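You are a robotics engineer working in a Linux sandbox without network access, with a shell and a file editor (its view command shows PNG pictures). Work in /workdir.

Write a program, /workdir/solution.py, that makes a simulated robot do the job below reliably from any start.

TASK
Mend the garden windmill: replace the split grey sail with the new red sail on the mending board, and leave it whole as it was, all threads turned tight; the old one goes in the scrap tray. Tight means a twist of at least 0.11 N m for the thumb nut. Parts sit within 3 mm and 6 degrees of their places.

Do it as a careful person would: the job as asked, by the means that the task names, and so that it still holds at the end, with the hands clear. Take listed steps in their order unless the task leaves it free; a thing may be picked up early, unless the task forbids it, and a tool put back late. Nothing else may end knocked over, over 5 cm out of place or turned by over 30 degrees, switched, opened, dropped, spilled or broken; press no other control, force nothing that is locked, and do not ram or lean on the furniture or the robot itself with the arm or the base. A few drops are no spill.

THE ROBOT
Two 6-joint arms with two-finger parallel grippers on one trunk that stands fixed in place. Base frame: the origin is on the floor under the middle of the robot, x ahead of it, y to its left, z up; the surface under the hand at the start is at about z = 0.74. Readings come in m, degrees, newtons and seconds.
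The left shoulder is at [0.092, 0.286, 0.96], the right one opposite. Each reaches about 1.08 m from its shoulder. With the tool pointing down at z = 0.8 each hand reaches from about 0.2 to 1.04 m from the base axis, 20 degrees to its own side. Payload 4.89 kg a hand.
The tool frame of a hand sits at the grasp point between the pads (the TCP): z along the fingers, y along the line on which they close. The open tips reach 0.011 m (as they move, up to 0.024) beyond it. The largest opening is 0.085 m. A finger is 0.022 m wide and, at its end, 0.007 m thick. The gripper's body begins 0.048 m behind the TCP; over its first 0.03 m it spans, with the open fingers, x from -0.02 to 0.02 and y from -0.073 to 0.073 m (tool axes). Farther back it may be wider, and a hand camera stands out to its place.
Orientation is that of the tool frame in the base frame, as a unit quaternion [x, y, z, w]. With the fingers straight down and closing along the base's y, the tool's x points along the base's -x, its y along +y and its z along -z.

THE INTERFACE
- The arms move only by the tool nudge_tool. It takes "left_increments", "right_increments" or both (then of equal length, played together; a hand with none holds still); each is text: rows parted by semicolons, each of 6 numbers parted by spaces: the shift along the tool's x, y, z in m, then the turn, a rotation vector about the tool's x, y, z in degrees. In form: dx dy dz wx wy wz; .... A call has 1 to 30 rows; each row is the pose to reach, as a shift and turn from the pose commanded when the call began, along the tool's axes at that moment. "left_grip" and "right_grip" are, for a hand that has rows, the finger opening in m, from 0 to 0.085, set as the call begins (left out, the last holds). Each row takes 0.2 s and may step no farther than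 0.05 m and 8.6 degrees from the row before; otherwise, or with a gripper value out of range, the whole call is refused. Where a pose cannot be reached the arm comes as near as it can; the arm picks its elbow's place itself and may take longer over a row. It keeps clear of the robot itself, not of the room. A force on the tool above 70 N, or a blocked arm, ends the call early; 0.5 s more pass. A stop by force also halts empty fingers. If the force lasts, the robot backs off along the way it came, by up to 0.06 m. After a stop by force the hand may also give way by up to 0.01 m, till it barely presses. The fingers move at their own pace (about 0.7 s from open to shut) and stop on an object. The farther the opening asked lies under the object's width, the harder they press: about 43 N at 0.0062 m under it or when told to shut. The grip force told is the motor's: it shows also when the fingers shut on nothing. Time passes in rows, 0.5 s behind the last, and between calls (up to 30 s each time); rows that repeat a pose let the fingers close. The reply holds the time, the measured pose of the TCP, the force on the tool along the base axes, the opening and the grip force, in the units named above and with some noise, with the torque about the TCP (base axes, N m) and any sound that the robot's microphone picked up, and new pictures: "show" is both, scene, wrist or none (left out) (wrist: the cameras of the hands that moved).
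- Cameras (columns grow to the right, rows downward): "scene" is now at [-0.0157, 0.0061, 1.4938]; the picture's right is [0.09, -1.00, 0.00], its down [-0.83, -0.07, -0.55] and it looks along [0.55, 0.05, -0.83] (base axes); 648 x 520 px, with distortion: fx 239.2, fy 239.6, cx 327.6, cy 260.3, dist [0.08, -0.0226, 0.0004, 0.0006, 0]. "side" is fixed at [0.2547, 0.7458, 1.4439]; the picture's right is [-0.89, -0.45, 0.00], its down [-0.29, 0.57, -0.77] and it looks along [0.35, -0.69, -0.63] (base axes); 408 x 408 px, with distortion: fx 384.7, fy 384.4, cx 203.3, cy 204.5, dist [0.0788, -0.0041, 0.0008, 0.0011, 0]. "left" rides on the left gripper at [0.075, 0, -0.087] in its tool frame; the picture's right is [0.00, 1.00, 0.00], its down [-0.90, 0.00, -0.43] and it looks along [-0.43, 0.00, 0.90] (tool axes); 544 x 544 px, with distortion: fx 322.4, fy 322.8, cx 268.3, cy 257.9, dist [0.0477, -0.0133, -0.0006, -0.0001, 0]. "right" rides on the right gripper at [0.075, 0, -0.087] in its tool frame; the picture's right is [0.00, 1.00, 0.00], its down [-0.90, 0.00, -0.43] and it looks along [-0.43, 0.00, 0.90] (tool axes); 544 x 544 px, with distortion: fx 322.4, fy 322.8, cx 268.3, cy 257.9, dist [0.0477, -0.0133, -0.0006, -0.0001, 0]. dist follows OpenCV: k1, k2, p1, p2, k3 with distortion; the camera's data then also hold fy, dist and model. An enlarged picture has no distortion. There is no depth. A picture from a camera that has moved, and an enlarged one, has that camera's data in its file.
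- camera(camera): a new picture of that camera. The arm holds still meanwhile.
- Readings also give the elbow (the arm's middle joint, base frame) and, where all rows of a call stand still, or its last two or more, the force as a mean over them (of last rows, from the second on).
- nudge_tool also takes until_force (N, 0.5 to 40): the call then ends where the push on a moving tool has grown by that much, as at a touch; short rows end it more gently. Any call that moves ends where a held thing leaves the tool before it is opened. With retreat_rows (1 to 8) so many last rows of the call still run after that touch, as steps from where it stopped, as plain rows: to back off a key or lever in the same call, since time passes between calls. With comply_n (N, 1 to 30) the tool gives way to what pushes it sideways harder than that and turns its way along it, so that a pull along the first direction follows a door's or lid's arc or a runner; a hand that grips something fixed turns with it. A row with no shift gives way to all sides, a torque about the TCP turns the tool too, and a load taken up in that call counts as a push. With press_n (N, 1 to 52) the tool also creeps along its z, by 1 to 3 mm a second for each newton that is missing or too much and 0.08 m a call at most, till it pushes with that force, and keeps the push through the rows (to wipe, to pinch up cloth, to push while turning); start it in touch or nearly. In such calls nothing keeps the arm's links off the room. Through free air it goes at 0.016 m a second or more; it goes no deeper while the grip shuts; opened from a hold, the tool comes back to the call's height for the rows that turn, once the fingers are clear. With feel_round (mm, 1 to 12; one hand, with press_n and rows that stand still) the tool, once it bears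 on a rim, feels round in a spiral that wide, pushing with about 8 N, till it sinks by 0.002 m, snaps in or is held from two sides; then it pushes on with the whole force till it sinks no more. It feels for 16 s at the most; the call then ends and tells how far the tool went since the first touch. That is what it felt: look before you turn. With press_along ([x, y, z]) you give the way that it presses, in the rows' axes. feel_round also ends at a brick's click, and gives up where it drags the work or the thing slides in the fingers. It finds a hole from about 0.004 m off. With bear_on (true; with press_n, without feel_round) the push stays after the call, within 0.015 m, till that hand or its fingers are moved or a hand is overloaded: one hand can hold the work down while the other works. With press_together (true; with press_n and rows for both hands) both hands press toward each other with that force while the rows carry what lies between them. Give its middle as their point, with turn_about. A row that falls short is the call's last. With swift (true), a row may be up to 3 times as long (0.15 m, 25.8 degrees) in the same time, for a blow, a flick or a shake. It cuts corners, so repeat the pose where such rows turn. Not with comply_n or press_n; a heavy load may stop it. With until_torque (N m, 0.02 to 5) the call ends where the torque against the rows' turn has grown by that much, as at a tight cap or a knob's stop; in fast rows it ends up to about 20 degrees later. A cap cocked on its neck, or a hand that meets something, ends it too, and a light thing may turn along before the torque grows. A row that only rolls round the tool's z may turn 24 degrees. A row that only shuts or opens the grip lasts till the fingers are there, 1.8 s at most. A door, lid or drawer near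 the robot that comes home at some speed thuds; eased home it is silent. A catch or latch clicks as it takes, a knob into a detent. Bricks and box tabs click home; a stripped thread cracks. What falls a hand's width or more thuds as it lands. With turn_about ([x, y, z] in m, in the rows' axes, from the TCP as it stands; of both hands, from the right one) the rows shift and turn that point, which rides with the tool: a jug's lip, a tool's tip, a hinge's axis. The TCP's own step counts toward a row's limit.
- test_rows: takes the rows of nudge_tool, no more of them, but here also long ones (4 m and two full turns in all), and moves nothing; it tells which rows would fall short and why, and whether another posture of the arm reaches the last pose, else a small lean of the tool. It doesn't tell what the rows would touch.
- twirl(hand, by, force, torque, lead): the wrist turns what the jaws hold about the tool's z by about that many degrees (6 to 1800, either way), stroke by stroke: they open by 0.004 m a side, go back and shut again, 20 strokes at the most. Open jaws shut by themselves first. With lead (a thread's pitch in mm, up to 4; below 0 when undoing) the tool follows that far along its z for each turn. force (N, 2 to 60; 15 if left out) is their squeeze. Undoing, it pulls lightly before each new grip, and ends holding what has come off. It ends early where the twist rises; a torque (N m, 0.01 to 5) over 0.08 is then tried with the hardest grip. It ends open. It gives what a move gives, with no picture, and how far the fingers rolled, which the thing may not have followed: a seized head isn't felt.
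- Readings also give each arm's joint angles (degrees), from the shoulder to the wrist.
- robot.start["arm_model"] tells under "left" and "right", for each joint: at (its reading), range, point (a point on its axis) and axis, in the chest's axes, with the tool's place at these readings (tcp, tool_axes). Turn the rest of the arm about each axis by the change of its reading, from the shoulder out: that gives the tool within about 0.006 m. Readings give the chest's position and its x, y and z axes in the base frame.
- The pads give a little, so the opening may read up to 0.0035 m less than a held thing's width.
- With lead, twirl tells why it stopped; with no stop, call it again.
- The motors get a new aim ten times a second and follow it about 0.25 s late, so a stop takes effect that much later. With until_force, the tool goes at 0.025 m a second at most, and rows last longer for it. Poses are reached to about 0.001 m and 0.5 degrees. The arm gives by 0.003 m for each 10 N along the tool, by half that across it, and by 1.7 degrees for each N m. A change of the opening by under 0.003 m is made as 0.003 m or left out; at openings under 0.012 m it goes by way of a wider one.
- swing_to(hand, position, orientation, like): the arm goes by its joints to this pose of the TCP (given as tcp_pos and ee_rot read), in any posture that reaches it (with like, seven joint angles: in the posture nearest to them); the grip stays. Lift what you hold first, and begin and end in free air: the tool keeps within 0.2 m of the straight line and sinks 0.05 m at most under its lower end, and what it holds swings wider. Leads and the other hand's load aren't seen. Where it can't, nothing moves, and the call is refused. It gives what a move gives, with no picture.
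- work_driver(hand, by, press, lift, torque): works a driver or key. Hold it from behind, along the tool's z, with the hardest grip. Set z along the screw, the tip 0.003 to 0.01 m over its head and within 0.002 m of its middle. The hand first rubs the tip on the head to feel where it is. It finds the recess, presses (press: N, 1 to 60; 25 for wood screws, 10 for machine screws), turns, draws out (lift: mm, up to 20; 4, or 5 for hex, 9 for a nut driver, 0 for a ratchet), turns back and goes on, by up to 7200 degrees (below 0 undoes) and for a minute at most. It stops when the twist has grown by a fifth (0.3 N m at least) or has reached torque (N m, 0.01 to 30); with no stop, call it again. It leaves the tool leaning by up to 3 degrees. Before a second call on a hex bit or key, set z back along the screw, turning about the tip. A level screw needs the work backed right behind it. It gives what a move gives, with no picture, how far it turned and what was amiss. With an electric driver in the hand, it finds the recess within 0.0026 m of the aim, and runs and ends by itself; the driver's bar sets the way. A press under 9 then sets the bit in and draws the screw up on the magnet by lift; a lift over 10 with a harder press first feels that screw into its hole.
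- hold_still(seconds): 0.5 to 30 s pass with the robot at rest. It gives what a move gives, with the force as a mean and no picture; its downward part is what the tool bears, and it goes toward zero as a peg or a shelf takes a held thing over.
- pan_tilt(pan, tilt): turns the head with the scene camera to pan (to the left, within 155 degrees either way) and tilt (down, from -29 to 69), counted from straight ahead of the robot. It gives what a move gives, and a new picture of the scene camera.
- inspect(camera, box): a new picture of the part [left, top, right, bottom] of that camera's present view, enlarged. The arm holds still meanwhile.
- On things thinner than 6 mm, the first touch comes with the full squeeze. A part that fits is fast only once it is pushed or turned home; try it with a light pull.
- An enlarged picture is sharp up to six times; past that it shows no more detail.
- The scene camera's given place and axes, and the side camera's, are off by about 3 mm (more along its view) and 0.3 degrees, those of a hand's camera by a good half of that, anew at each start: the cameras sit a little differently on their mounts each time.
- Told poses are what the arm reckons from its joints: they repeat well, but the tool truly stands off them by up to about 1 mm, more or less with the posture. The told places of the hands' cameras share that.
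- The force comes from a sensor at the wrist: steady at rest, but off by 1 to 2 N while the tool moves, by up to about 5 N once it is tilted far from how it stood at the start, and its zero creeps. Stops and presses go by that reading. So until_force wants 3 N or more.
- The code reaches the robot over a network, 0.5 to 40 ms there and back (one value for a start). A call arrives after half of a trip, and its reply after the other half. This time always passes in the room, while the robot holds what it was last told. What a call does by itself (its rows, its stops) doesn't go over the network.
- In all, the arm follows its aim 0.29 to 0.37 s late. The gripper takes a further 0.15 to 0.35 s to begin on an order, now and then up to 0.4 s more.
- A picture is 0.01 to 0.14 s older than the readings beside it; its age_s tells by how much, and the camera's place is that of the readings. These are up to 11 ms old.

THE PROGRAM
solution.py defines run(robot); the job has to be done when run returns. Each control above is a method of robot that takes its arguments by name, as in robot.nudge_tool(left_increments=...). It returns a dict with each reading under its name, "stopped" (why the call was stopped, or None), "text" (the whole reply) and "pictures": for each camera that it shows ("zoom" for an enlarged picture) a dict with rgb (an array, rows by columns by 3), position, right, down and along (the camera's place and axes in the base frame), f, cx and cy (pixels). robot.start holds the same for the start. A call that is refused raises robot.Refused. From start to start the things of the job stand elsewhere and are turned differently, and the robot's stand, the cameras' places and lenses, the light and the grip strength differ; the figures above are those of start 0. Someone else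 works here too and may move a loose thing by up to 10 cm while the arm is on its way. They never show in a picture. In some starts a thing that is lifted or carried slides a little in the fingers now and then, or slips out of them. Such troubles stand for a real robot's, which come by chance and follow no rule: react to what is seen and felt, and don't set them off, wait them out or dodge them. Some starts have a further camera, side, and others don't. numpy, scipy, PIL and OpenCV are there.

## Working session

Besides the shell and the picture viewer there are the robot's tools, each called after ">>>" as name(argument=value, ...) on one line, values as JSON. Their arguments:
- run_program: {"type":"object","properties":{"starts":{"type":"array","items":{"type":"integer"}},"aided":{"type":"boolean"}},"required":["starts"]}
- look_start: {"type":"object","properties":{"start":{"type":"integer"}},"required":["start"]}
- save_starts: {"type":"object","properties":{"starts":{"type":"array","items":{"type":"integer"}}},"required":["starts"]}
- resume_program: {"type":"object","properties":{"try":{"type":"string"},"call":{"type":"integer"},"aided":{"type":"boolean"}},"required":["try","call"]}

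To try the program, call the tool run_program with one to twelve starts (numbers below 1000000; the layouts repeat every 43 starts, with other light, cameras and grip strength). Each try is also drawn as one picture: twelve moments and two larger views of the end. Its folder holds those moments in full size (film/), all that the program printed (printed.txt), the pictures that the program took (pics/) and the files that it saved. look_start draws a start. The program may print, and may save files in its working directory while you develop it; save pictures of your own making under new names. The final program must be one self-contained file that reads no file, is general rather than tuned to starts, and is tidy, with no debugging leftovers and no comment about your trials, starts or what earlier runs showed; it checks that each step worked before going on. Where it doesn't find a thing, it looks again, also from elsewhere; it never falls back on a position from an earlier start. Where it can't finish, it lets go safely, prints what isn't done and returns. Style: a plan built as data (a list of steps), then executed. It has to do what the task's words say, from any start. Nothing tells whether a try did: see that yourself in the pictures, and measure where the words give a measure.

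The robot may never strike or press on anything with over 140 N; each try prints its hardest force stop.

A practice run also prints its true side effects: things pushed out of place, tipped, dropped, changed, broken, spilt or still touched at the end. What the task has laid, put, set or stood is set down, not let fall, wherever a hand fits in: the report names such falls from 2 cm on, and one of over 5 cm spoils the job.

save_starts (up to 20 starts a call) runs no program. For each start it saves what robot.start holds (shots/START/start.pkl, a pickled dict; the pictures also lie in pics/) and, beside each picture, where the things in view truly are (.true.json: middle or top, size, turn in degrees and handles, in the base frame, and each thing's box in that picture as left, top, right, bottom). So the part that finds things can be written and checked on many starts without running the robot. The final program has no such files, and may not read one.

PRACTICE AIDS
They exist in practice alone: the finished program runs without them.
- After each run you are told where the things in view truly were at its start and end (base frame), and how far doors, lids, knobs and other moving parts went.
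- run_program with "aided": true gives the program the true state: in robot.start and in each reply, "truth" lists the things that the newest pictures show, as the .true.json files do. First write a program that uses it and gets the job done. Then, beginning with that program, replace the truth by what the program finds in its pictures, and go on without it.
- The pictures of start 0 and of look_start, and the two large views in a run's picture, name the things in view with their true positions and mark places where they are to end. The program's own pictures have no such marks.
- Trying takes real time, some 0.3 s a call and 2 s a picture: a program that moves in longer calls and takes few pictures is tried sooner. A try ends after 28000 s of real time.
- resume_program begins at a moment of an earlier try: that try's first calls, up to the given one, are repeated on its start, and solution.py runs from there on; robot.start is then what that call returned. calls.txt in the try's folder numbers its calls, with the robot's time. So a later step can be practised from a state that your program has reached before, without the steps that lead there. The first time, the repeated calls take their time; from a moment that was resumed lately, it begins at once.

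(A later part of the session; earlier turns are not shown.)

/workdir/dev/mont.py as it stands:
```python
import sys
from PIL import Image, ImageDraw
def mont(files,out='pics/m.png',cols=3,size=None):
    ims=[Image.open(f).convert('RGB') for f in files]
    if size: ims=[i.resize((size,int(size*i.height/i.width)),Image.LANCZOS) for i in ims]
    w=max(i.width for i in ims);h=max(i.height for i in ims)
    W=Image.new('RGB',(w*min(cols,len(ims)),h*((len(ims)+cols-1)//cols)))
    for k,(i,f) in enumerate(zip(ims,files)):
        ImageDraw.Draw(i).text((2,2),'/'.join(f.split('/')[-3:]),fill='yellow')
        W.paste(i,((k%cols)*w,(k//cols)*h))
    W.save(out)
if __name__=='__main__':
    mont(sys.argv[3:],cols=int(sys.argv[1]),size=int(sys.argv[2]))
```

```bash
cd /workdir && grep agree runs/011_start0/log.txt | head -26 | awk '{printf "%s %s %s; ", $2,$3,$NF}'; python3 dev/mont.py 4 450 $(ls runs/011_start0/fit_*.jpg | head -12)
```

```text
0.32 [3] recognise; 0.33 [3] recognise; 0.34 [3] recognise; 0.31 [3] recognise; 0.32 [3] recognise; 0.35 [3] recognise; 0.31 [3] recognise; 0.28 [3] recognise; 0.92 [5] recognise; 0.92 [5] recognise; 0.92 [5] recognise; 0.64 [5] recognise; 0.64 [5] recognise; 0.64 [5] recognise; 0.64 [5] recognise; 0.63 [5] recognise; 0.80 [7, calibrate; 0.72 [14, calibrate; 0.85 [22] recheck; 0.65 [22] <lambda>; 0.65 [22] <lambda>; 0.65 [22] <lambda>; 0.65 [22] reach_nut; 0.74 [106] see_held; 0.74 [106] see_held; 0.74 [106] see_held; 
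```

View /workdir/pics/m.png

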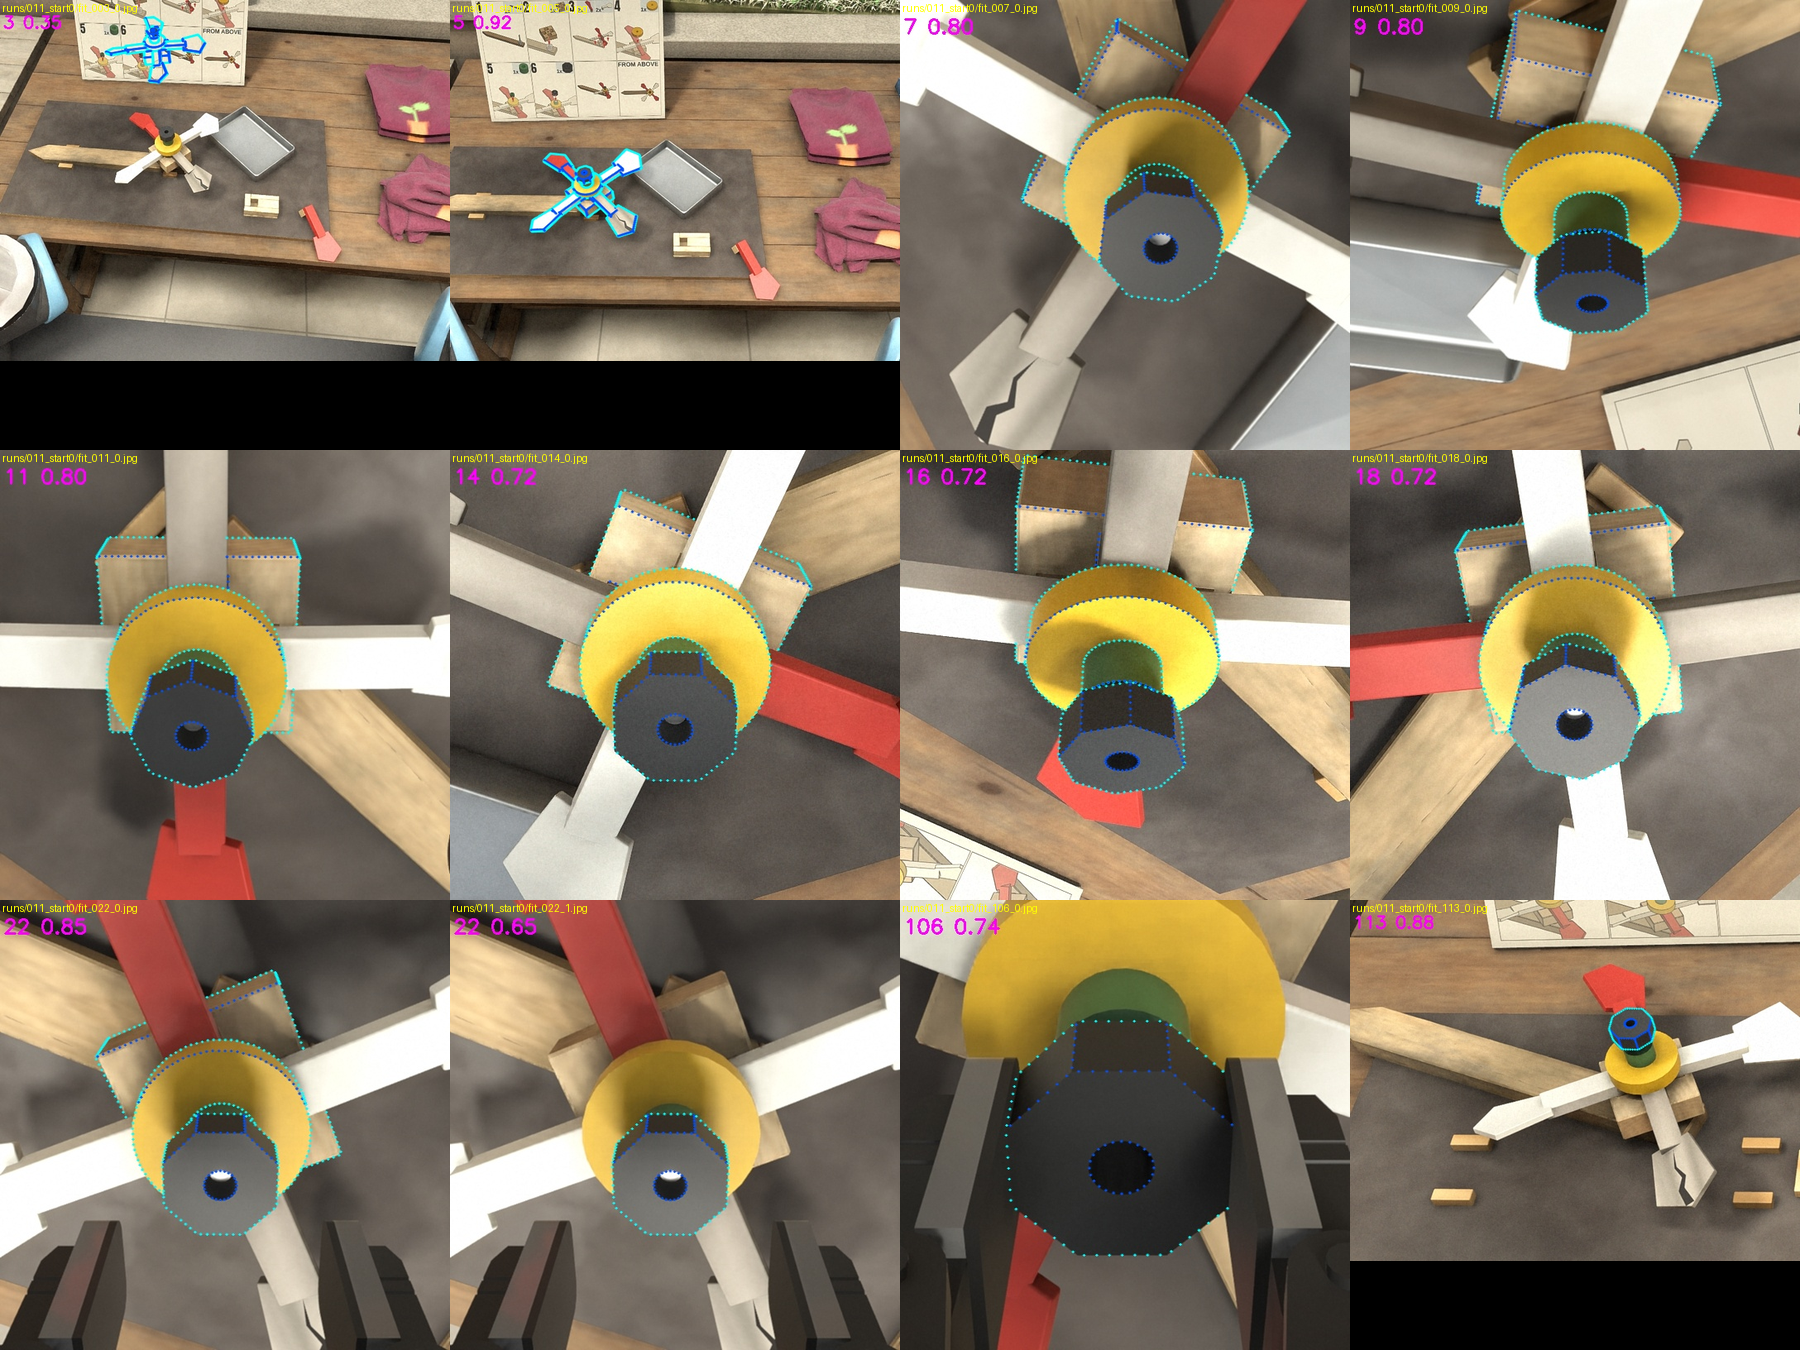

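```bash
cd /workdir && wc -l src/*.py && cat src/10_geometry.py src/20_shapes.py src/25_parts.py
```

```text
   97 src/10_geometry.py
  136 src/20_shapes.py
  123 src/25_parts.py
  194 src/30_vision.py
  176 src/40_arm.py
  255 src/50_bench.py
  231 src/60_hands.py
  213 src/70_job.py
 1425 total
"""Mends the garden windmill: the split grey sail goes to the scrap tray and the new red one takes its place.

Every thing is found by fitting a model of its edges to camera pictures. The plan is the list at the end.
"""
import functools
import itertools
import math
from collections import namedtuple

import cv2
import numpy as np
from scipy.spatial import ConvexHull
from scipy.spatial.transform import Rotation

MM = 0.001
X, Y, Z = np.eye(3)
TABLE = 0.74  # the table's rough height; the true one follows from the pictures


# ---------------------------------------------------------------- poses (4 x 4 matrices)

def unit(v):
    v = np.asarray(v, float)
    return v / np.linalg.norm(v, axis=-1, keepdims=True)


def shift(x=0.0, y=0.0, z=0.0):
    pose = np.eye(4)
    pose[:3, 3] = x, y, z
    return pose


def turn(axis, degrees=1.0):
    pose = np.eye(4)
    pose[:3, :3] = cv2.Rodrigues(np.asarray(axis, float) * math.radians(degrees))[0]
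    return pose


def inverse(pose):
    return np.linalg.inv(pose)


def carry(pose, points):
    """Points of a pose's own frame, in the frame that the pose is given in."""
    return np.asarray(points, float) @ pose[:3, :3].T + pose[:3, 3]


def place(pose):
    return pose[:3, 3].copy()


def moved_to(pose, point):
    pose = pose.copy()
    pose[:3, 3] = point
    return pose


def about(point, pose):
    """The same turn, about a point."""
    return shift(*point) @ pose @ shift(*-np.asarray(point))


def rotation_vector(pose):
    """The pose's turn as an axis whose length is the angle in degrees."""
    return Rotation.from_matrix(pose[:3, :3]).as_rotvec(degrees=True)


def heading(vector):
    return math.degrees(math.atan2(vector[1], vector[0]))


def angle_between(a, b):
    return math.degrees(math.acos(np.clip(unit(a) @ unit(b), -1, 1)))


def wrapped(degrees, period=360.0):
    return (degrees + period / 2) % period - period / 2


def distance(a, b):
    return float(np.linalg.norm(place(a) - place(b)))


def lean(tool):
    """How many degrees the fingers are from pointing straight down."""
    return angle_between(tool[:3, 2], -Z)


def frame(axes, origin):
    pose = shift(*origin)
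    pose[:3, :3] = Rotation.from_matrix(np.column_stack(axes)).as_matrix()
    return pose


def tool_down(yaw, pitch=0.0):
    """Fingers down with the hand's camera facing yaw; pitch leans the fingers the same way."""
    return turn(Z, yaw) @ turn(Y, 180 - pitch)


# ---------------------------------------------------------------- shapes

def ramp(value, low, high):
    return np.clip((value - low) / (high - low), 0, 1)


# How much a pixel looks like a material, from its log red/green, log green/blue and log green.
TINTS = {
    "red": lambda a, b, g: ramp(a - 2 * np.abs(b - 0.1), 0.2, 0.38),
    "yellow": lambda a, b, g: ramp(b, 0.42, 0.6),
    "green": lambda a, b, g: ramp(-a, 0.05, 0.18) * ramp(b, 0.04, 0.12),
    "wood": lambda a, b, g: np.maximum(ramp(b, 0.1, 0.18), ramp(g, 5.3, 5.45)) * ramp(-a, -0.45, -0.33) * ramp(-b, -0.6, -0.45),
    "black": lambda a, b, g: ramp(-a - b, -0.35, -0.15) * ramp(-g, -5.2, -4.9),
    "pale": lambda a, b, g: ramp(-np.abs(a) - np.abs(b), -0.4, -0.25) * ramp(g, 4.4, 4.8),
    "steel": lambda a, b, g: ramp(-np.abs(a) - np.abs(b), -0.4, -0.25),
    "any": lambda a, b, g: np.ones_like(a),
}
TINT_NAMES = list(TINTS)
VIVID = np.array([name in ("red", "yellow", "green") for name in TINT_NAMES])


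class Solid:
    """A convex piece of a thing, given by its corners in mm."""

    def __init__(self, corners, tint="any", bevel=0.0):
        self.corners = np.array(corners, float) * MM
        self.tint, self.bevel = tint, bevel * MM
        equations = ConvexHull(self.corners).equations
        self.planes = equations[np.unique(np.round(equations, 5) + 0.0, axis=0, return_index=True)[1]]

    def moved(self, pose):
        return Solid(carry(pose, self.corners) / MM, self.tint, self.bevel / MM)

    def clearance(self, points):
        """How far outside the points are, at the least."""
        return (points @ self.planes[:, :3].T + self.planes[:, 3]).max(axis=-1)

    def crossing(self, eye, points):
        """Where the rays from eye (0) through points (1) enter the solid; infinity where they miss."""
        at_eye = self.planes[:, :3] @ eye + self.planes[:, 3] + 0.1 * MM
        rate = (points - eye) @ self.planes[:, :3].T
        reach = -at_eye / np.where(np.abs(rate) < 1e-12, 1e-12, rate)
        enter = np.where(rate < 0, reach, 0).max(axis=1)
        leave = np.where(rate >= 0, reach, np.inf).min(axis=1)
        return np.where(enter < leave, enter, np.inf)

    def edges(self):
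        """Each edge as its two ends and the normals of its two faces."""
        on = np.abs(self.corners @ self.planes[:, :3].T + self.planes[:, 3]) < 1e-6
        for i, j in itertools.combinations(range(len(self.planes)), 2):
            ends = self.corners[on[:, i] & on[:, j]]
            if len(ends) == 2:
                yield ends[0], ends[1], self.planes[i, :3], self.planes[j, :3]


class Shape:
    """Solids, with marks (outlines of holes) on their faces, and blinds: solids that only hide edges."""

    def __init__(self, solids, marks=(), spacing=2.0, blinds=()):
        self.solids, self.marks, self.blinds = solids, marks, list(blinds)
        self.corners = np.vstack([solid.corners for solid in solids])
        self.middle = (self.corners.min(axis=0) + self.corners.max(axis=0)) / 2
        self.size = 2 * np.linalg.norm(self.corners - self.middle, axis=1).max()
        lines = [(*edge, solid.bevel, solid.tint) for solid in solids for edge in solid.edges()]
        for outline, facing, tint in marks:
            ring = np.array(outline, float) * MM
            lines += [(a, b, facing, facing, 0.0, tint) for a, b in zip(ring, np.roll(ring, 1, axis=0))]
        rows = []
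        for a, b, one, other, bevel, tint in lines:
            count = math.ceil(np.linalg.norm(b - a) / (spacing * MM))
            rows += [(*(a + (b - a) * (k + 0.5) / count), *unit(b - a), *one, *other, bevel, TINT_NAMES.index(tint))
                     for k in range(count)]
        rows = np.array(rows)
        rows = rows[self.clearance(rows[:, :3]) > -0.3 * MM]
        self.points, self.tangents, self.one, self.other = np.split(rows[:, :12], 4, axis=1)
        self.bevels, self.tints = rows[:, 12:13], rows[:, 13].astype(int)

    def clearance(self, points):
        return np.min([solid.clearance(points) for solid in self.solids], axis=0)

    def seen_from(self, eye):
        """The edge points visible from eye: places, outward normals across the sight line, tints, outline flags."""
        sight = unit(eye - self.points)
        first, second = ((normals * sight).sum(axis=1) > 0.02 for normals in (self.one, self.other))
        fold = (self.one * self.other).sum(axis=1, keepdims=True)
        rim = first != second
        keep = rim | (first & second & ((fold[:, 0] < 0.9) | (fold[:, 0] > 0.9999)))
        across = unit(np.cross(self.tangents, sight) + 1e-9)
        bisector = self.one + self.other
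        across *= np.where((across * bisector).sum(axis=1, keepdims=True) < 0, -1, 1)
        points = self.points + self.bevels * (np.where(rim[:, None], across, unit(bisector)) - bisector / (1 + fold))
        points, across, rim, tints = points[keep], across[keep], rim[keep], self.tints[keep]
        hidden, backed = np.zeros(len(points), bool), np.zeros(len(points), bool)
        for solid in self.solids + self.blinds:
            hidden |= solid.crossing(eye, self.points[keep]) < 1
            backed |= (tints == TINT_NAMES.index(solid.tint)) & (solid.crossing(eye, points + MM * across) < np.inf)
        return points[~hidden], across[~hidden], tints[~hidden], (rim & ~backed)[~hidden]


def assembled(pieces, blinds):
    """One shape from lists of shapes with their poses."""
    solids, hiding = ([solid.moved(pose) for shape, pose in group for solid in shape.solids] for group in (pieces, blinds))
    marks = [(carry(pose, np.array(outline) * MM) / MM, pose[:3, :3] @ facing, tint)
             for shape, pose in pieces for outline, facing, tint in shape.marks]
    return Shape(solids, marks, blinds=hiding)


def room_between(shape, pose, other, other_pose):
    """The free space between two shapes; negative where they overlap."""
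    relative = inverse(other_pose) @ pose
    apart = np.linalg.norm(carry(relative, shape.middle) - other.middle) - (shape.size + other.size) / 2
    if apart > 0.02:
        return apart
    return min(other.clearance(carry(relative, np.vstack([shape.points, shape.corners]))).min(),
               shape.clearance(carry(inverse(relative), np.vstack([other.points, other.corners]))).min())


def underside(shape, pose):
    return carry(pose, shape.corners)[:, 2].min()


def laid(shape, attitude, point):
    """The pose of a shape that lies in this attitude with its middle over a point of a level surface."""
    middle = carry(attitude, shape.middle)
    return shift(*(point - np.array([middle[0], middle[1], underside(shape, attitude)]))) @ attitude


def box(xs, ys, zs):
    return list(itertools.product(xs, ys, zs))


def polygon(radius, *heights, sides=24):
    angles = np.arange(sides) * 2 * math.pi / sides
    return [(radius * math.cos(a), radius * math.sin(a), z) for z in heights for a in angles]


# ---------------------------------------------------------------- the hand and the things of the job

def tip_reach(gap):
    """How far the finger tips stand beyond the TCP at an opening."""
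    return math.sqrt(0.0575 ** 2 - (gap / 2 - 0.0055) ** 2) - 0.033


@functools.lru_cache(maxsize=None)
def hand_shape(gap_mm, whole=True):
    """The gripper in its tool frame; without whole, only what its own camera sees of it."""
    h, t = gap_mm / 2, tip_reach(gap_mm * MM) / MM
    finger = [(h, t), (h + 7, t), (h + 13, t - 7), (h + 14, t - 38), (h, t - 38)]
    linkage = [(h + 1, t - 38), (h + 14, t - 36), (h + 32, t - 47), (58 + h / 4, -62), (58 + h / 4, -90), (7, -85)]
    solids = [Solid([(x, side * y, z) for x in (-half, half) for y, z in outline])
              for half, outline in ((11, finger), (19, linkage)) for side in (1, -1)]
    solids.append(Solid(box((-20, 20), (-43, 43), (-90, -63))))
    if whole:
        solids += [Solid(box((-54, 40), (-40, 40), (-260, -82))), Solid(box((40, 98), (-20, 20), (-120, -80)))]
    return Shape(solids, spacing=5)


Grip = namedtuple("Grip", "pose width cost")


def grips_across(point, closing, width, depths):
    """Tool poses, in a thing's frame, whose fingers close on a point from all round; sizes in mm.

    The tips pass the point by one of the depths; the first is the best.
    """
    first = unit(np.cross(closing, X if abs(closing[0]) < 0.5 and abs(closing[2]) > 0.5 else Z))
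    for across, angle, (rank, depth) in itertools.product((closing, -closing), range(0, 360, 15), enumerate(depths)):
        along = carry(turn(closing, angle), first)
        origin = np.array(point) * MM + (depth * MM - tip_reach(width * MM)) * along
        yield Grip(frame([np.cross(across, along), across, along], origin), width * MM, 0.4 * rank)


def ring_grips(height, width, depths, step):
    return [grip for angle in np.arange(step / 2, 180, step)
            for grip in grips_across((0, 0, height), carry(turn(Z, angle), X), width, depths)]


def ring_shape(solids, height, bore):
    tint = solids[0].tint
    return Shape(solids, [(polygon(bore, height), Z, tint), (polygon(bore, 0), -Z, tint)])


BLADE_PITCH = shift(z=6) @ turn(X, 23.7)


def sail_shape(tint):
    """A sail: x runs from its peg to its tip, and the origin is where the peg meets the arm."""
    blade = [(x, side * y, z) for x, y in ((52.7, 16), (94.5, 24.9), (110.5, 0)) for side in (1, -1) for z in (-2.5, 2.5)]
    return Shape([Solid(box((-7, 58.7), (-9, 9), (0, 12)), tint, 1),
                  Solid(np.unique(carry(BLADE_PITCH, blade), axis=0), tint, 0.9),
                  Solid(box((-7, 7), (-9, 9), (-18, 0)), "wood", 1)])


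def sail_seat(quarter, droop=0.0):
    """A sail's pose in the hub; once let go, it droops over the hub's edge."""
    return turn(Z, 90 * quarter) @ shift(19 * MM) @ about(13 * MM * X, turn(Y, droop))


def both_ways(*halves):
    return [(-half, half) for half in halves]


# The hub's frame lies on the stud in the hub's top face, with x along the split sail.
STUD_TOP, THREAD_PITCH, SAIL_DROOP = 48 * MM, 1.25 * MM, 2.5
HUB = Shape([Solid(box(*both_ways(32, 32), (-24, 0)), "wood", 1), Solid(polygon(4, 0, 47) + polygon(3, 48))],
            [([(11.6, -9.4, 0), (26.4, -9.4, 0), (26.4, 9.4, 0), (11.6, 9.4, 0)], Z, "wood")])
DISC = ring_shape([Solid(polygon(27, 0, 12), "yellow")], 12, 4.5)
BEAD = ring_shape([Solid(polygon(10.95, 0, 14), "green")], 14, 4.6)
NUT = ring_shape([Solid(polygon(15.95, 4.3, 17.2, sides=8), "black"), Solid(polygon(10.9, 0, 4.3), "black")], 17.2, 4.24)
RED_SAIL, PALE_SAIL = sail_shape("red"), sail_shape("pale")
TRAY = Shape([Solid(box(*both_ways(84, 59), (0, 4)), "steel")]
             + [Solid(box((81 * side, 84 * side), (-59, 59), (0, 27)), "steel") for side in (1, -1)]
             + [Solid(box((-84, 84), (56 * side, 59 * side), (0, 27)), "steel") for side in (1, -1)], spacing=4)

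# The board's frame lies in its top face under the hub, with y along the stake.
HUB_HEIGHT = 60 * MM
STAKE = Shape([Solid(box((-20, 20), (-30, 320), (0, 20)), "wood", 1)], spacing=5)
BOARD = Shape([Solid(box((-150, 170), (-340, 340), (-12, 0))),             # the board
               Solid(box((-900, 900), (-900, 900), (-50, -12))),           # the table
               Solid(box((-110, -70), (-235, -165), (0, 24))),             # the holder for a spare sail
               Solid(box((-32, 32), (-42, 30), (0, 36))),                  # the chocks at the stake's head
               Solid(box((-32, 32), (220, 250), (0, 20)))], spacing=12)    # and at its foot
SURROUNDINGS = Shape([Solid([(x, y, z) for x, z in ((175, 0), (240, 265), (500, 265), (500, 0)) for y in (-300, 400)])]
                     + [Solid(box((-200, 500), (410 * side, 900 * side), (0, 80))) for side in (1, -1)], spacing=40)

SAIL_GRIPS = [*grips_across((30, 0, 6), Y, 18, (5, 2)), *grips_across((37, 0, 6), Y, 18, (5.5, 2)),
              *grips_across((0, 0, -11), Y, 18, (6, 2)), *grips_across((0, 0, -3), Z, 30, (6, 2)),
              *grips_across((84, 0, 6), BLADE_PITCH[:3, 2], 5, (0, -8))]
SAIL_RESTS = [turn(Y, 12 * (abs(roll) < 60)) @ turn(X, roll) for roll in range(-170, 190, 40)]
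UPRIGHT, ON_SIDE, UPSIDE_DOWN = np.eye(4), turn(X, 90) @ turn(Z, 22.5), turn(X, 180)


class Thing:
    """Something on the bench. It lies loose or rides on its carrier, which is the hub or an arm.

    rests are the attitudes that it may lie in, and period the turn after which it looks the same upright.
    """

    def __init__(self, name, shape, rests=(UPRIGHT,), period=360, grips=(), seat=None):
        self.name, self.shape, self.rests, self.period, self.grips, self.seat = name, shape, rests, period, grips, seat
        self.carrier, self.local, self.lost = None, None, True

    @property
    def pose(self):
        return self.local if self.carrier is None else self.carrier.pose @ self.local

    @property
    def middle(self):
        return carry(self.pose, self.shape.middle)

    def settle(self, pose, carrier=None):
        self.carrier, self.lost = carrier, False
        self.local = pose if carrier is None else inverse(carrier.pose) @ pose

    def lose(self):
        self.settle(self.pose)
        self.lost = True
```

```bash
cd /workdir && cat src/30_vision.py src/40_arm.py
```

```text
# ---------------------------------------------------------------- finding shapes in pictures

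def camera_pose(picture):
    return frame([picture["right"], picture["down"], picture["along"]], picture["position"])


class View:
    """An enlarged (so undistorted) picture, with the known things that may hide parts of it."""

    def __init__(self, picture, pose, screens=()):
        self.pose, self.screens = pose, list(screens)
        self.f, self.centre = picture["f"], np.array([picture["cx"], picture["cy"]])
        rgb = picture["rgb"].astype(np.float32)
        self.extent = np.array(rgb.shape[1::-1]) - 1
        self.levels = [np.log(cv2.GaussianBlur(rgb, (0, 0), blur) + 12) for blur in (1.0, 2.0, 4.0)]
        red, green, blue = np.moveaxis(self.levels[0], 2, 0)
        self.tints = np.array([tint(red - green, green - blue, green) for tint in TINTS.values()])

    def project(self, points):
        """Pixels of points, and the pixels per metre there."""
        local = carry(inverse(self.pose), points)
        scale = self.f / np.maximum(local[..., 2:], 0.01)
        return local[..., :2] * scale + self.centre, scale

    def shows(self, points):
        """Which points lie in the picture and behind no screen."""
        pixels = self.project(points)[0]
        shown = np.all((pixels > 3) & (pixels < self.extent - 3), axis=1)
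        for shape, pose in self.screens:
            eye, local = carry(inverse(pose), place(self.pose)), carry(inverse(pose), points)
            for solid in shape.solids:
                shown &= solid.crossing(eye, local) >= 1
        return shown

    def tint_at(self, tints, pixels):
        spot = np.clip(np.rint(pixels), 0, self.extent).astype(int)
        return self.tints[tints, spot[..., 1], spot[..., 0]]

    def edges_of(self, shape, pose):
        """The shape's visible edge points in the room, with their outward normals, tints and outline flags."""
        points, across, tints, outline = shape.seen_from(carry(inverse(pose), place(self.pose)))
        points, across = carry(pose, points), across @ pose[:3, :3].T
        shown = self.shows(points)
        return points[shown], across[shown], tints[shown], outline[shown]

    def contrast(self, pixels, normals, half):
        """The change of colour across pixels (rows of places), over half pixels to either side."""
        image = self.levels[int(half > 2) + int(half > 4)]
        along = 1.5 * half * normals[..., ::-1] * (1, -1)
        change = 0
        for side, aside in itertools.product((1, -1), (1, 0, -1)):
            spot = (pixels + side * half * normals + aside * along).astype(np.float32)
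            change = change + side * cv2.remap(image, spot, None, cv2.INTER_LINEAR, borderMode=cv2.BORDER_REPLICATE)
        return np.linalg.norm(change, axis=-1) / 3

    def likeness(self, pixels, normals, tints, outline, half):
        """How well the colours on both sides of pixels suit edges of these tints."""
        inner = self.tint_at(tints, pixels - half * normals)
        outer = self.tint_at(tints, pixels + half * normals)
        return np.where(outline, inner * (1 - np.where(VIVID[tints], 0.9, 0.3) * outer), 0.6 * np.maximum(inner, outer))

    def edge_map(self, tint, outline, direction, stride):
        """At every stride-th pixel, the worth of the best edge nearby that faces one of sixteen directions."""
        pixels = np.dstack(np.meshgrid(*(np.arange(0.0, size, stride) for size in self.extent)))
        normal = np.array([math.cos(direction * math.pi / 8), math.sin(direction * math.pi / 8)])
        half = max(1.2, 0.7 * stride)
        contrast = np.maximum(self.contrast(pixels, normal, half) - self.contrast(pixels, normal[::-1] * (1, -1), half), 0)
        worth = contrast / (contrast + 0.1) * self.likeness(pixels, normal, tint, outline, half + 1.5)
        near = cv2.dilate(worth.astype(np.float32), cv2.getStructuringElement(cv2.MORPH_ELLIPSE, (5, 5)))
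        return np.pad(cv2.GaussianBlur(near, (0, 0), 1.0), 1)

    def match(self, edges, reach):
        """For each edge point the way to the best picture edge within reach (m), and that edge's worth."""
        points, across, tints, outline = edges
        pixels, scale = self.project(points)
        normals = across @ self.pose[:3, :2]
        stretch = np.linalg.norm(normals, axis=1)
        normals = (normals / stretch[:, None])[:, None]
        span = max(reach * float(scale.mean()), 3.0)
        offsets = np.linspace(-span, span, 25)
        half = max(1.2, span / 12)
        spots = pixels[:, None] + offsets[:, None] * normals
        contrast = self.contrast(spots, normals, half)
        worth = contrast / (contrast + 0.1) * self.likeness(spots, normals, tints[:, None], outline[:, None], half + 2)
        before, peak, after = contrast[:, :-2], contrast[:, 1:-1], contrast[:, 2:]
        worth = worth[:, 1:-1] * ((peak >= before) & (peak >= after))
        best = np.arange(len(points)), np.argmax(worth * np.exp(-(offsets[1:-1] / span) ** 2), axis=1)
        fine = 0.5 * (before - after)[best] / np.minimum((before + after - 2 * peak)[best], -1e-6)
        found = offsets[1:-1][best[1]] + np.clip(fine, -1, 1) * span / 12
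        return found * stretch / scale[:, 0], worth[best], span / float(scale.mean())


class Camera:
    """A camera with what is learnt of its errors: offset along its own axes, bias along the base's."""

    def __init__(self, robot, name):
        self.robot, self.name, self.lens = robot, name, robot.start["pictures"][name]
        self.offset, self.bias = np.zeros(3), np.zeros(3)

    def enlarge(self, pose, point, size, screens):
        """A view of what lies within size about a point, for the camera at this pose."""
        local = carry(inverse(pose), point)
        extent = np.array(self.lens["rgb"].shape[1::-1])
        half = extent / 2 * np.clip(size * self.lens["f"] / local[2] / extent[1], 0.1, 1.0)
        flat = local[:2] / local[2]
        flat = flat * (1 + self.lens.get("dist", [0])[0] * flat @ flat)
        middle = np.clip(flat * self.lens["f"] + (self.lens["cx"], self.lens["cy"]), half, extent - half)
        corners = [int(value) for value in (*(middle - half), *(middle + half))]
        picture = self.robot.inspect(camera=self.name, box=corners)["pictures"]["zoom"]
        return View(picture, shift(*self.bias) @ camera_pose(picture) @ shift(*self.offset), screens)


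# What a fit leaves as it is, of the shifts along and the turns about the base's x, y and z.
FREE, LEVEL, FLAT = [], [3, 4], [2, 3, 4]


def fit(shape, pose, views, widest, held=FREE, calibrate=False):
    """Draws the shape's edges onto those in the views, searching within widest (mm) and then ever nearer.

    With calibrate, the views' common camera is also shifted on its mount.
    """
    damping = np.diag([1e6 if freedom in held else 0.01 for freedom in range(9)])
    for reach in [*np.geomspace(widest, 0.6, 3 + round(2.2 * math.log(widest))), 0.6]:
        middle = carry(pose, shape.middle)
        rows, gaps, worths, spans = [], [], [], []
        for view in views:
            edges = view.edges_of(shape, pose)
            if len(edges[0]) > 5:
                gap, worth, span = view.match(edges, reach * MM)
                rows.append(np.hstack([edges[1], np.cross(edges[0] - middle, edges[1]) / shape.size,
                                       -edges[1] @ view.pose[:3, :3] * calibrate]))
                gaps.append(gap), worths.append(worth ** 2), spans.append(np.full(len(gap), span))
        if not rows:
            break
        rows, gaps, worths, spans = (np.concatenate(parts) for parts in (rows, gaps, worths, spans))
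        step = np.zeros(9)
        for width in (1.0, 0.5, 0.3, 0.2, 0.2):
            weighted = rows.T * (worths / (1 + ((gaps - rows @ step) / (width * spans)) ** 2) ** 2)
            step = np.linalg.solve(weighted @ rows + damping, weighted @ gaps)
        pose = shift(*step[:3]) @ about(middle, turn(np.degrees(step[3:6] / shape.size))) @ pose
        if calibrate:
            for view in views:
                view.pose = view.pose @ shift(*step[6:])
    return pose


def agreement(shape, pose, views):
    """The share of the shape's edges that the views show where they should be; the worst view counts."""
    shares = []
    for view in views:
        edges = view.edges_of(shape, pose)
        if len(edges[0]) < 20:
            return 0.0
        worth = view.match(edges, max(0.6 * MM, shape.size / 150))[1]
        outline = edges[3]
        shares.append(np.average(ramp(worth / np.where(outline, 1, 0.6), 0.15, 0.4), weights=0.4 + 0.6 * outline))
    return float(min(shares))


def scan(thing, shape, view, centre, radius):
    """Rough poses in which a thing may lie on the level of centre within a radius, the best first."""
    slack = max(2.5 * MM, shape.size / 25)
    stride = max(1.0, slack * float(view.project(centre)[1][0]) / 2.5)
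    edge_map = functools.lru_cache(maxsize=None)(lambda *kind: view.edge_map(*kind, stride))
    steps = np.arange(-radius, radius, slack)
    moves = np.array([(x, y, 0) for x in steps for y in steps if math.hypot(x, y) < radius])
    pixels = view.project(centre + moves + shape.middle[2] * Z)[0]
    possible = np.all((pixels > 0) & (pixels < view.extent), axis=1)
    for tint in {tint for tint in shape.tints if VIVID[tint]}:
        away = cv2.distanceTransform((view.tints[tint] < 0.6).astype(np.uint8), cv2.DIST_L2, 3)
        columns, rows = np.clip(pixels, 0, view.extent).astype(int).T
        possible &= away[rows, columns] < (0.35 * shape.size + 10 * MM) * view.project(centre)[1][0]
    moves, found = moves[possible], []
    for rest in thing.rests if len(moves) else ():
        period = thing.period if abs(rest[2, 2]) > 0.999 else 360
        for yaw in np.linspace(0, period, math.ceil(math.radians(period) * shape.size / slack / 4), endpoint=False):
            pose = laid(shape, turn(Z, yaw) @ rest, centre)
            edges = shape.seen_from(carry(inverse(pose), place(view.pose)))
            chosen = np.linspace(0, len(edges[0]) - 1, 64).astype(int)
            points, across, tints, outline = (column[chosen] for column in edges)
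            normals = across @ pose[:3, :3].T @ view.pose[:3, :2]
            directions = np.rint(np.arctan2(normals[:, 1], normals[:, 0]) * 8 / math.pi).astype(int) % 16
            score = 0
            for point, *kind in zip(carry(pose, points), tints, outline, directions):
                worth = edge_map(*kind)
                cells = np.clip(view.project(point + moves)[0] / stride + 1.5, 0, np.array(worth.shape[::-1]) - 1)
                score = score + worth[cells[:, 1].astype(int), cells[:, 0].astype(int)]
            for _ in range(3):
                best = np.argmax(score)
                found.append((score[best], shift(*moves[best]) @ pose))
                score[np.linalg.norm(moves - moves[best], axis=1) < shape.size / 2] = 0
    return [pose for _, pose in sorted(found, key=lambda entry: -entry[0])]


# ---------------------------------------------------------------- one arm

class Trouble(Exception):
    """A step did not go as planned; it may be tried again after a new look."""


class Arm:
    """Kinematics, readings and moves of one arm."""

    def __init__(self, robot, side):
        self.robot, self.side = robot, side
        start = robot.start
        model = start["arm_model"][side]
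        chest = frame(start["chest axes"], start["chest position"])
        self.live = [i for i, (low, high) in enumerate(model["range"]) if high > low]
        self.zero = np.array(model["at"])[self.live]
        self.limits = np.array(model["range"])[self.live]
        self.pivots = carry(chest, model["point"])[self.live]
        self.axes = unit((np.array(model["axis"]) @ chest[:3, :3].T)[self.live])
        self.zero_pose = chest @ frame(model["tool_axes"], model["tcp"])
        self.camera = Camera(robot, side)
        self.note(start)
        self.aim = self.pose.copy()
        self.mount = inverse(self.pose) @ camera_pose(self.camera.lens)
        self.home = moved_to(tool_down(0), (0.47, 0.55 if side == "left" else -0.48, TABLE + 0.34))
        self.load, self.width = None, 0.0

    def note(self, reply):
        side = self.side + "_"
        self.pose = shift(*(reply[side + "tcp_pos"] + self.camera.bias))
        self.pose[:3, :3] = Rotation.from_quat(reply[side + "ee_rot"]).as_matrix()
        self.force = np.array(reply.get(side + "mean force", reply[side + "ft_force"]), float)
        self.moment = np.array(reply[side + "moment"], float)
        self.gap = reply[side + "finger_gap"]
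        self.joints = np.array(reply[side + "joint angles"], float)[self.live]

    def rest(self):
        self.note(self.robot.hold_still(seconds=0.5))

    def hand(self, whole=True):
        return hand_shape(round(self.gap / MM), whole)

    def forward(self, joints):
        """The tool's pose, and a point and the direction of each joint's axis."""
        chain, pivots, axes = np.eye(4), [], []
        for pivot, axis, angle in zip(self.pivots, self.axes, joints - self.zero):
            pivots.append(carry(chain, pivot))
            axes.append(chain[:3, :3] @ axis)
            step = turn(axis, angle)
            step[:3, 3] = pivot - step[:3, :3] @ pivot
            chain = chain @ step
        return chain @ self.zero_pose, np.array(pivots), np.array(axes)

    def solve(self, target):
        """Joint angles for a pose in the arm's usual posture, well inside all limits, or None."""
        if np.linalg.norm(carry(target, -0.24 * Z) - self.pivots[0]) > 0.97:
            return None
        joints = self.zero.copy()
        for _ in range(30):
            pose, pivots, axes = self.forward(joints)
            roll = heading(pose[:3, :2].T @ target[:3, 0]) * np.sign(axes[5] @ pose[:3, 2])
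            if abs(roll) > 30:
                joints[5] += roll
                continue
            twist = cv2.Rodrigues(target[:3, :3] @ pose[:3, :3].T)[0].ravel()
            error = np.r_[place(target) - place(pose), 0.3 * twist]
            if np.linalg.norm(error) < 0.5 * MM:
                joints[5] = wrapped(joints[5])
                inside = np.all((joints > self.limits[:, 0] + 5) & (joints < self.limits[:, 1] - 5))
                return joints if inside and joints[2] > 14 and 20 < joints[4] < 160 else None
            jacobian = np.vstack([np.cross(axes, place(pose) - pivots).T, 0.3 * axes.T])
            step = np.degrees(jacobian.T @ np.linalg.solve(jacobian @ jacobian.T + 1e-4 * np.eye(6), error))
            joints += step * min(1.0, 25 / np.abs(step).max())
        return None

    def roll_left(self, target, way):
        """How many degrees the wrist can roll on from a pose: way 1 is anticlockwise seen from above."""
        joints = self.solve(target)
        if joints is None:
            return 0.0
        way *= np.sign(self.forward(joints)[2][5] @ Z)
        return self.limits[5, 1] - joints[5] if way > 0 else joints[5] - self.limits[5, 0]

    def play(self, poses, grip=None, **options):
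        """Runs through poses, one a row. Gives the reason of an early stop, or None."""
        for first in range(0, len(poses), 30):
            batch = poses[first:first + 30]
            steps = [inverse(self.aim) @ pose for pose in batch]
            rows = "; ".join(" ".join("%.5f" % v for v in (*place(s), *rotation_vector(s))) for s in steps)
            order = {self.side + "_increments": rows, **options}
            if grip is not None:
                order[self.side + "_grip"] = float(np.clip(grip, 0, 0.085))
            reply = self.robot.nudge_tool(**order)
            self.note(reply)
            self.aim = self.pose.copy() if reply["stopped"] else batch[-1]
            if self.load and abs(self.gap - self.width) > 4 * MM:
                load, self.load = self.load, None
                load.lose()
                raise Trouble("the %s has left the fingers" % load.name)
            if reply["stopped"]:
                return reply["stopped"]
        return None

    def leg(self, start, end, pace):
        """Rows along a straight line that ease in and out; the wrist turns the way its joints allow."""
        between = inverse(start) @ end
        spin = rotation_vector(between)
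        facing = lambda s: start @ turn(spin, s)
        if np.linalg.norm(spin) > 5:
            first, last = self.solve(start), self.solve(end)
            first = self.joints if first is None else first
            if last is None:
                raise Trouble("the %s arm cannot reach where it should go" % self.side)
            miss = [rotation_vector(inverse(self.forward(q)[0]) @ pose) for q, pose in ((first, start), (last, end))]
            facing = lambda s: self.forward(first + s * (last - first))[0] @ turn((1 - s) * miss[0] + s * miss[1])
        marks = [facing(s) for s in np.linspace(0, 1, 9)]
        swing = 8 * max(np.linalg.norm(rotation_vector(inverse(a) @ b)) for a, b in zip(marks, marks[1:]))
        count = max(1, math.ceil(max(distance(start, end) / pace, swing / 8.0)))
        speeds = [1.0] * count if count < 3 else [0.5] + [1.0] * (count - 1) + [0.6, 0.2]
        shares = np.cumsum(speeds) / sum(speeds)
        return [moved_to(facing(s), (1 - s) * place(start) + s * place(end)) for s in shares[:-1]] + [end]

    def go(self, *targets, grip=None, pace=45 * MM):
        """Moves through free air by way of the targets, reckoning from where the tool is measured to be."""
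        self.aim = self.pose.copy()
        rows = []
        for start, end in zip((self.aim,) + targets, targets):
            rows += self.leg(start, end, pace)
        stopped = self.play(rows + rows[-1:], grip)
        if stopped:
            raise Trouble("the %s arm was stopped: %s" % (self.side, stopped))
        if distance(self.pose, targets[-1]) > 8 * MM:
            raise Trouble("the %s arm fell short of its aim" % self.side)

    def home_in(self, target):
        """Goes to a pose nearby as exactly as the arm can."""
        for _ in range(3):
            self.go(target, pace=15 * MM)
            if distance(self.pose, target) < 0.25 * MM:
                return

    def feel(self, target, pace=2 * MM, force=4.0):
        """Creeps toward a pose of the same orientation, and tells whether it met something on the way."""
        self.aim = self.pose.copy()
        points = np.linspace(place(self.pose), place(target), 1 + math.ceil(distance(self.pose, target) / pace + 0.01))
        return bool(self.play([moved_to(target, point) for point in points[1:]], until_force=force))

    def set_gap(self, gap):
        self.play([self.aim] * 3, gap)

    def grasp(self, width):
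        """Shuts the fingers hard, and checks that they hold something of this width."""
        self.set_gap(max(0.0, width - 6.5 * MM))
        if abs(self.gap - width) > 2.5 * MM:
            self.set_gap(self.gap)
            raise Trouble("the %s fingers shut to %.0f mm instead of %.0f" % (self.side, self.gap / MM, width / MM))
        self.width = width

    def stroke(self, axis, degrees, rise=0.0, **options):
        """Turns the tool about the upright line through a point, rising meanwhile."""
        start = self.aim
        centred = np.linalg.norm((place(start) - axis)[:2]) < 0.6 * MM and lean(start) < 0.7
        speeds = [0.3, 0.6] + [1.0] * math.ceil(abs(degrees) / (22.0 if centred else 8.0) - 0.9)
        shares = np.cumsum(speeds) / sum(speeds)
        turned = lambda s: start @ turn(Z, -degrees * s) if centred else about(axis, turn(Z, degrees * s)) @ start
        return self.play([shift(z=rise * s) @ turned(s) for s in shares], **options)

    def tug(self, slack):
        """Pulls up a little, and tells whether the held thing resists; slack is the force with empty fingers."""
        start = self.aim
        self.play([shift(z=2 * MM) @ start] * 4)
        resists = self.force[2] < slack - 1.5
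        self.play([start] * 2)
        return resists
```

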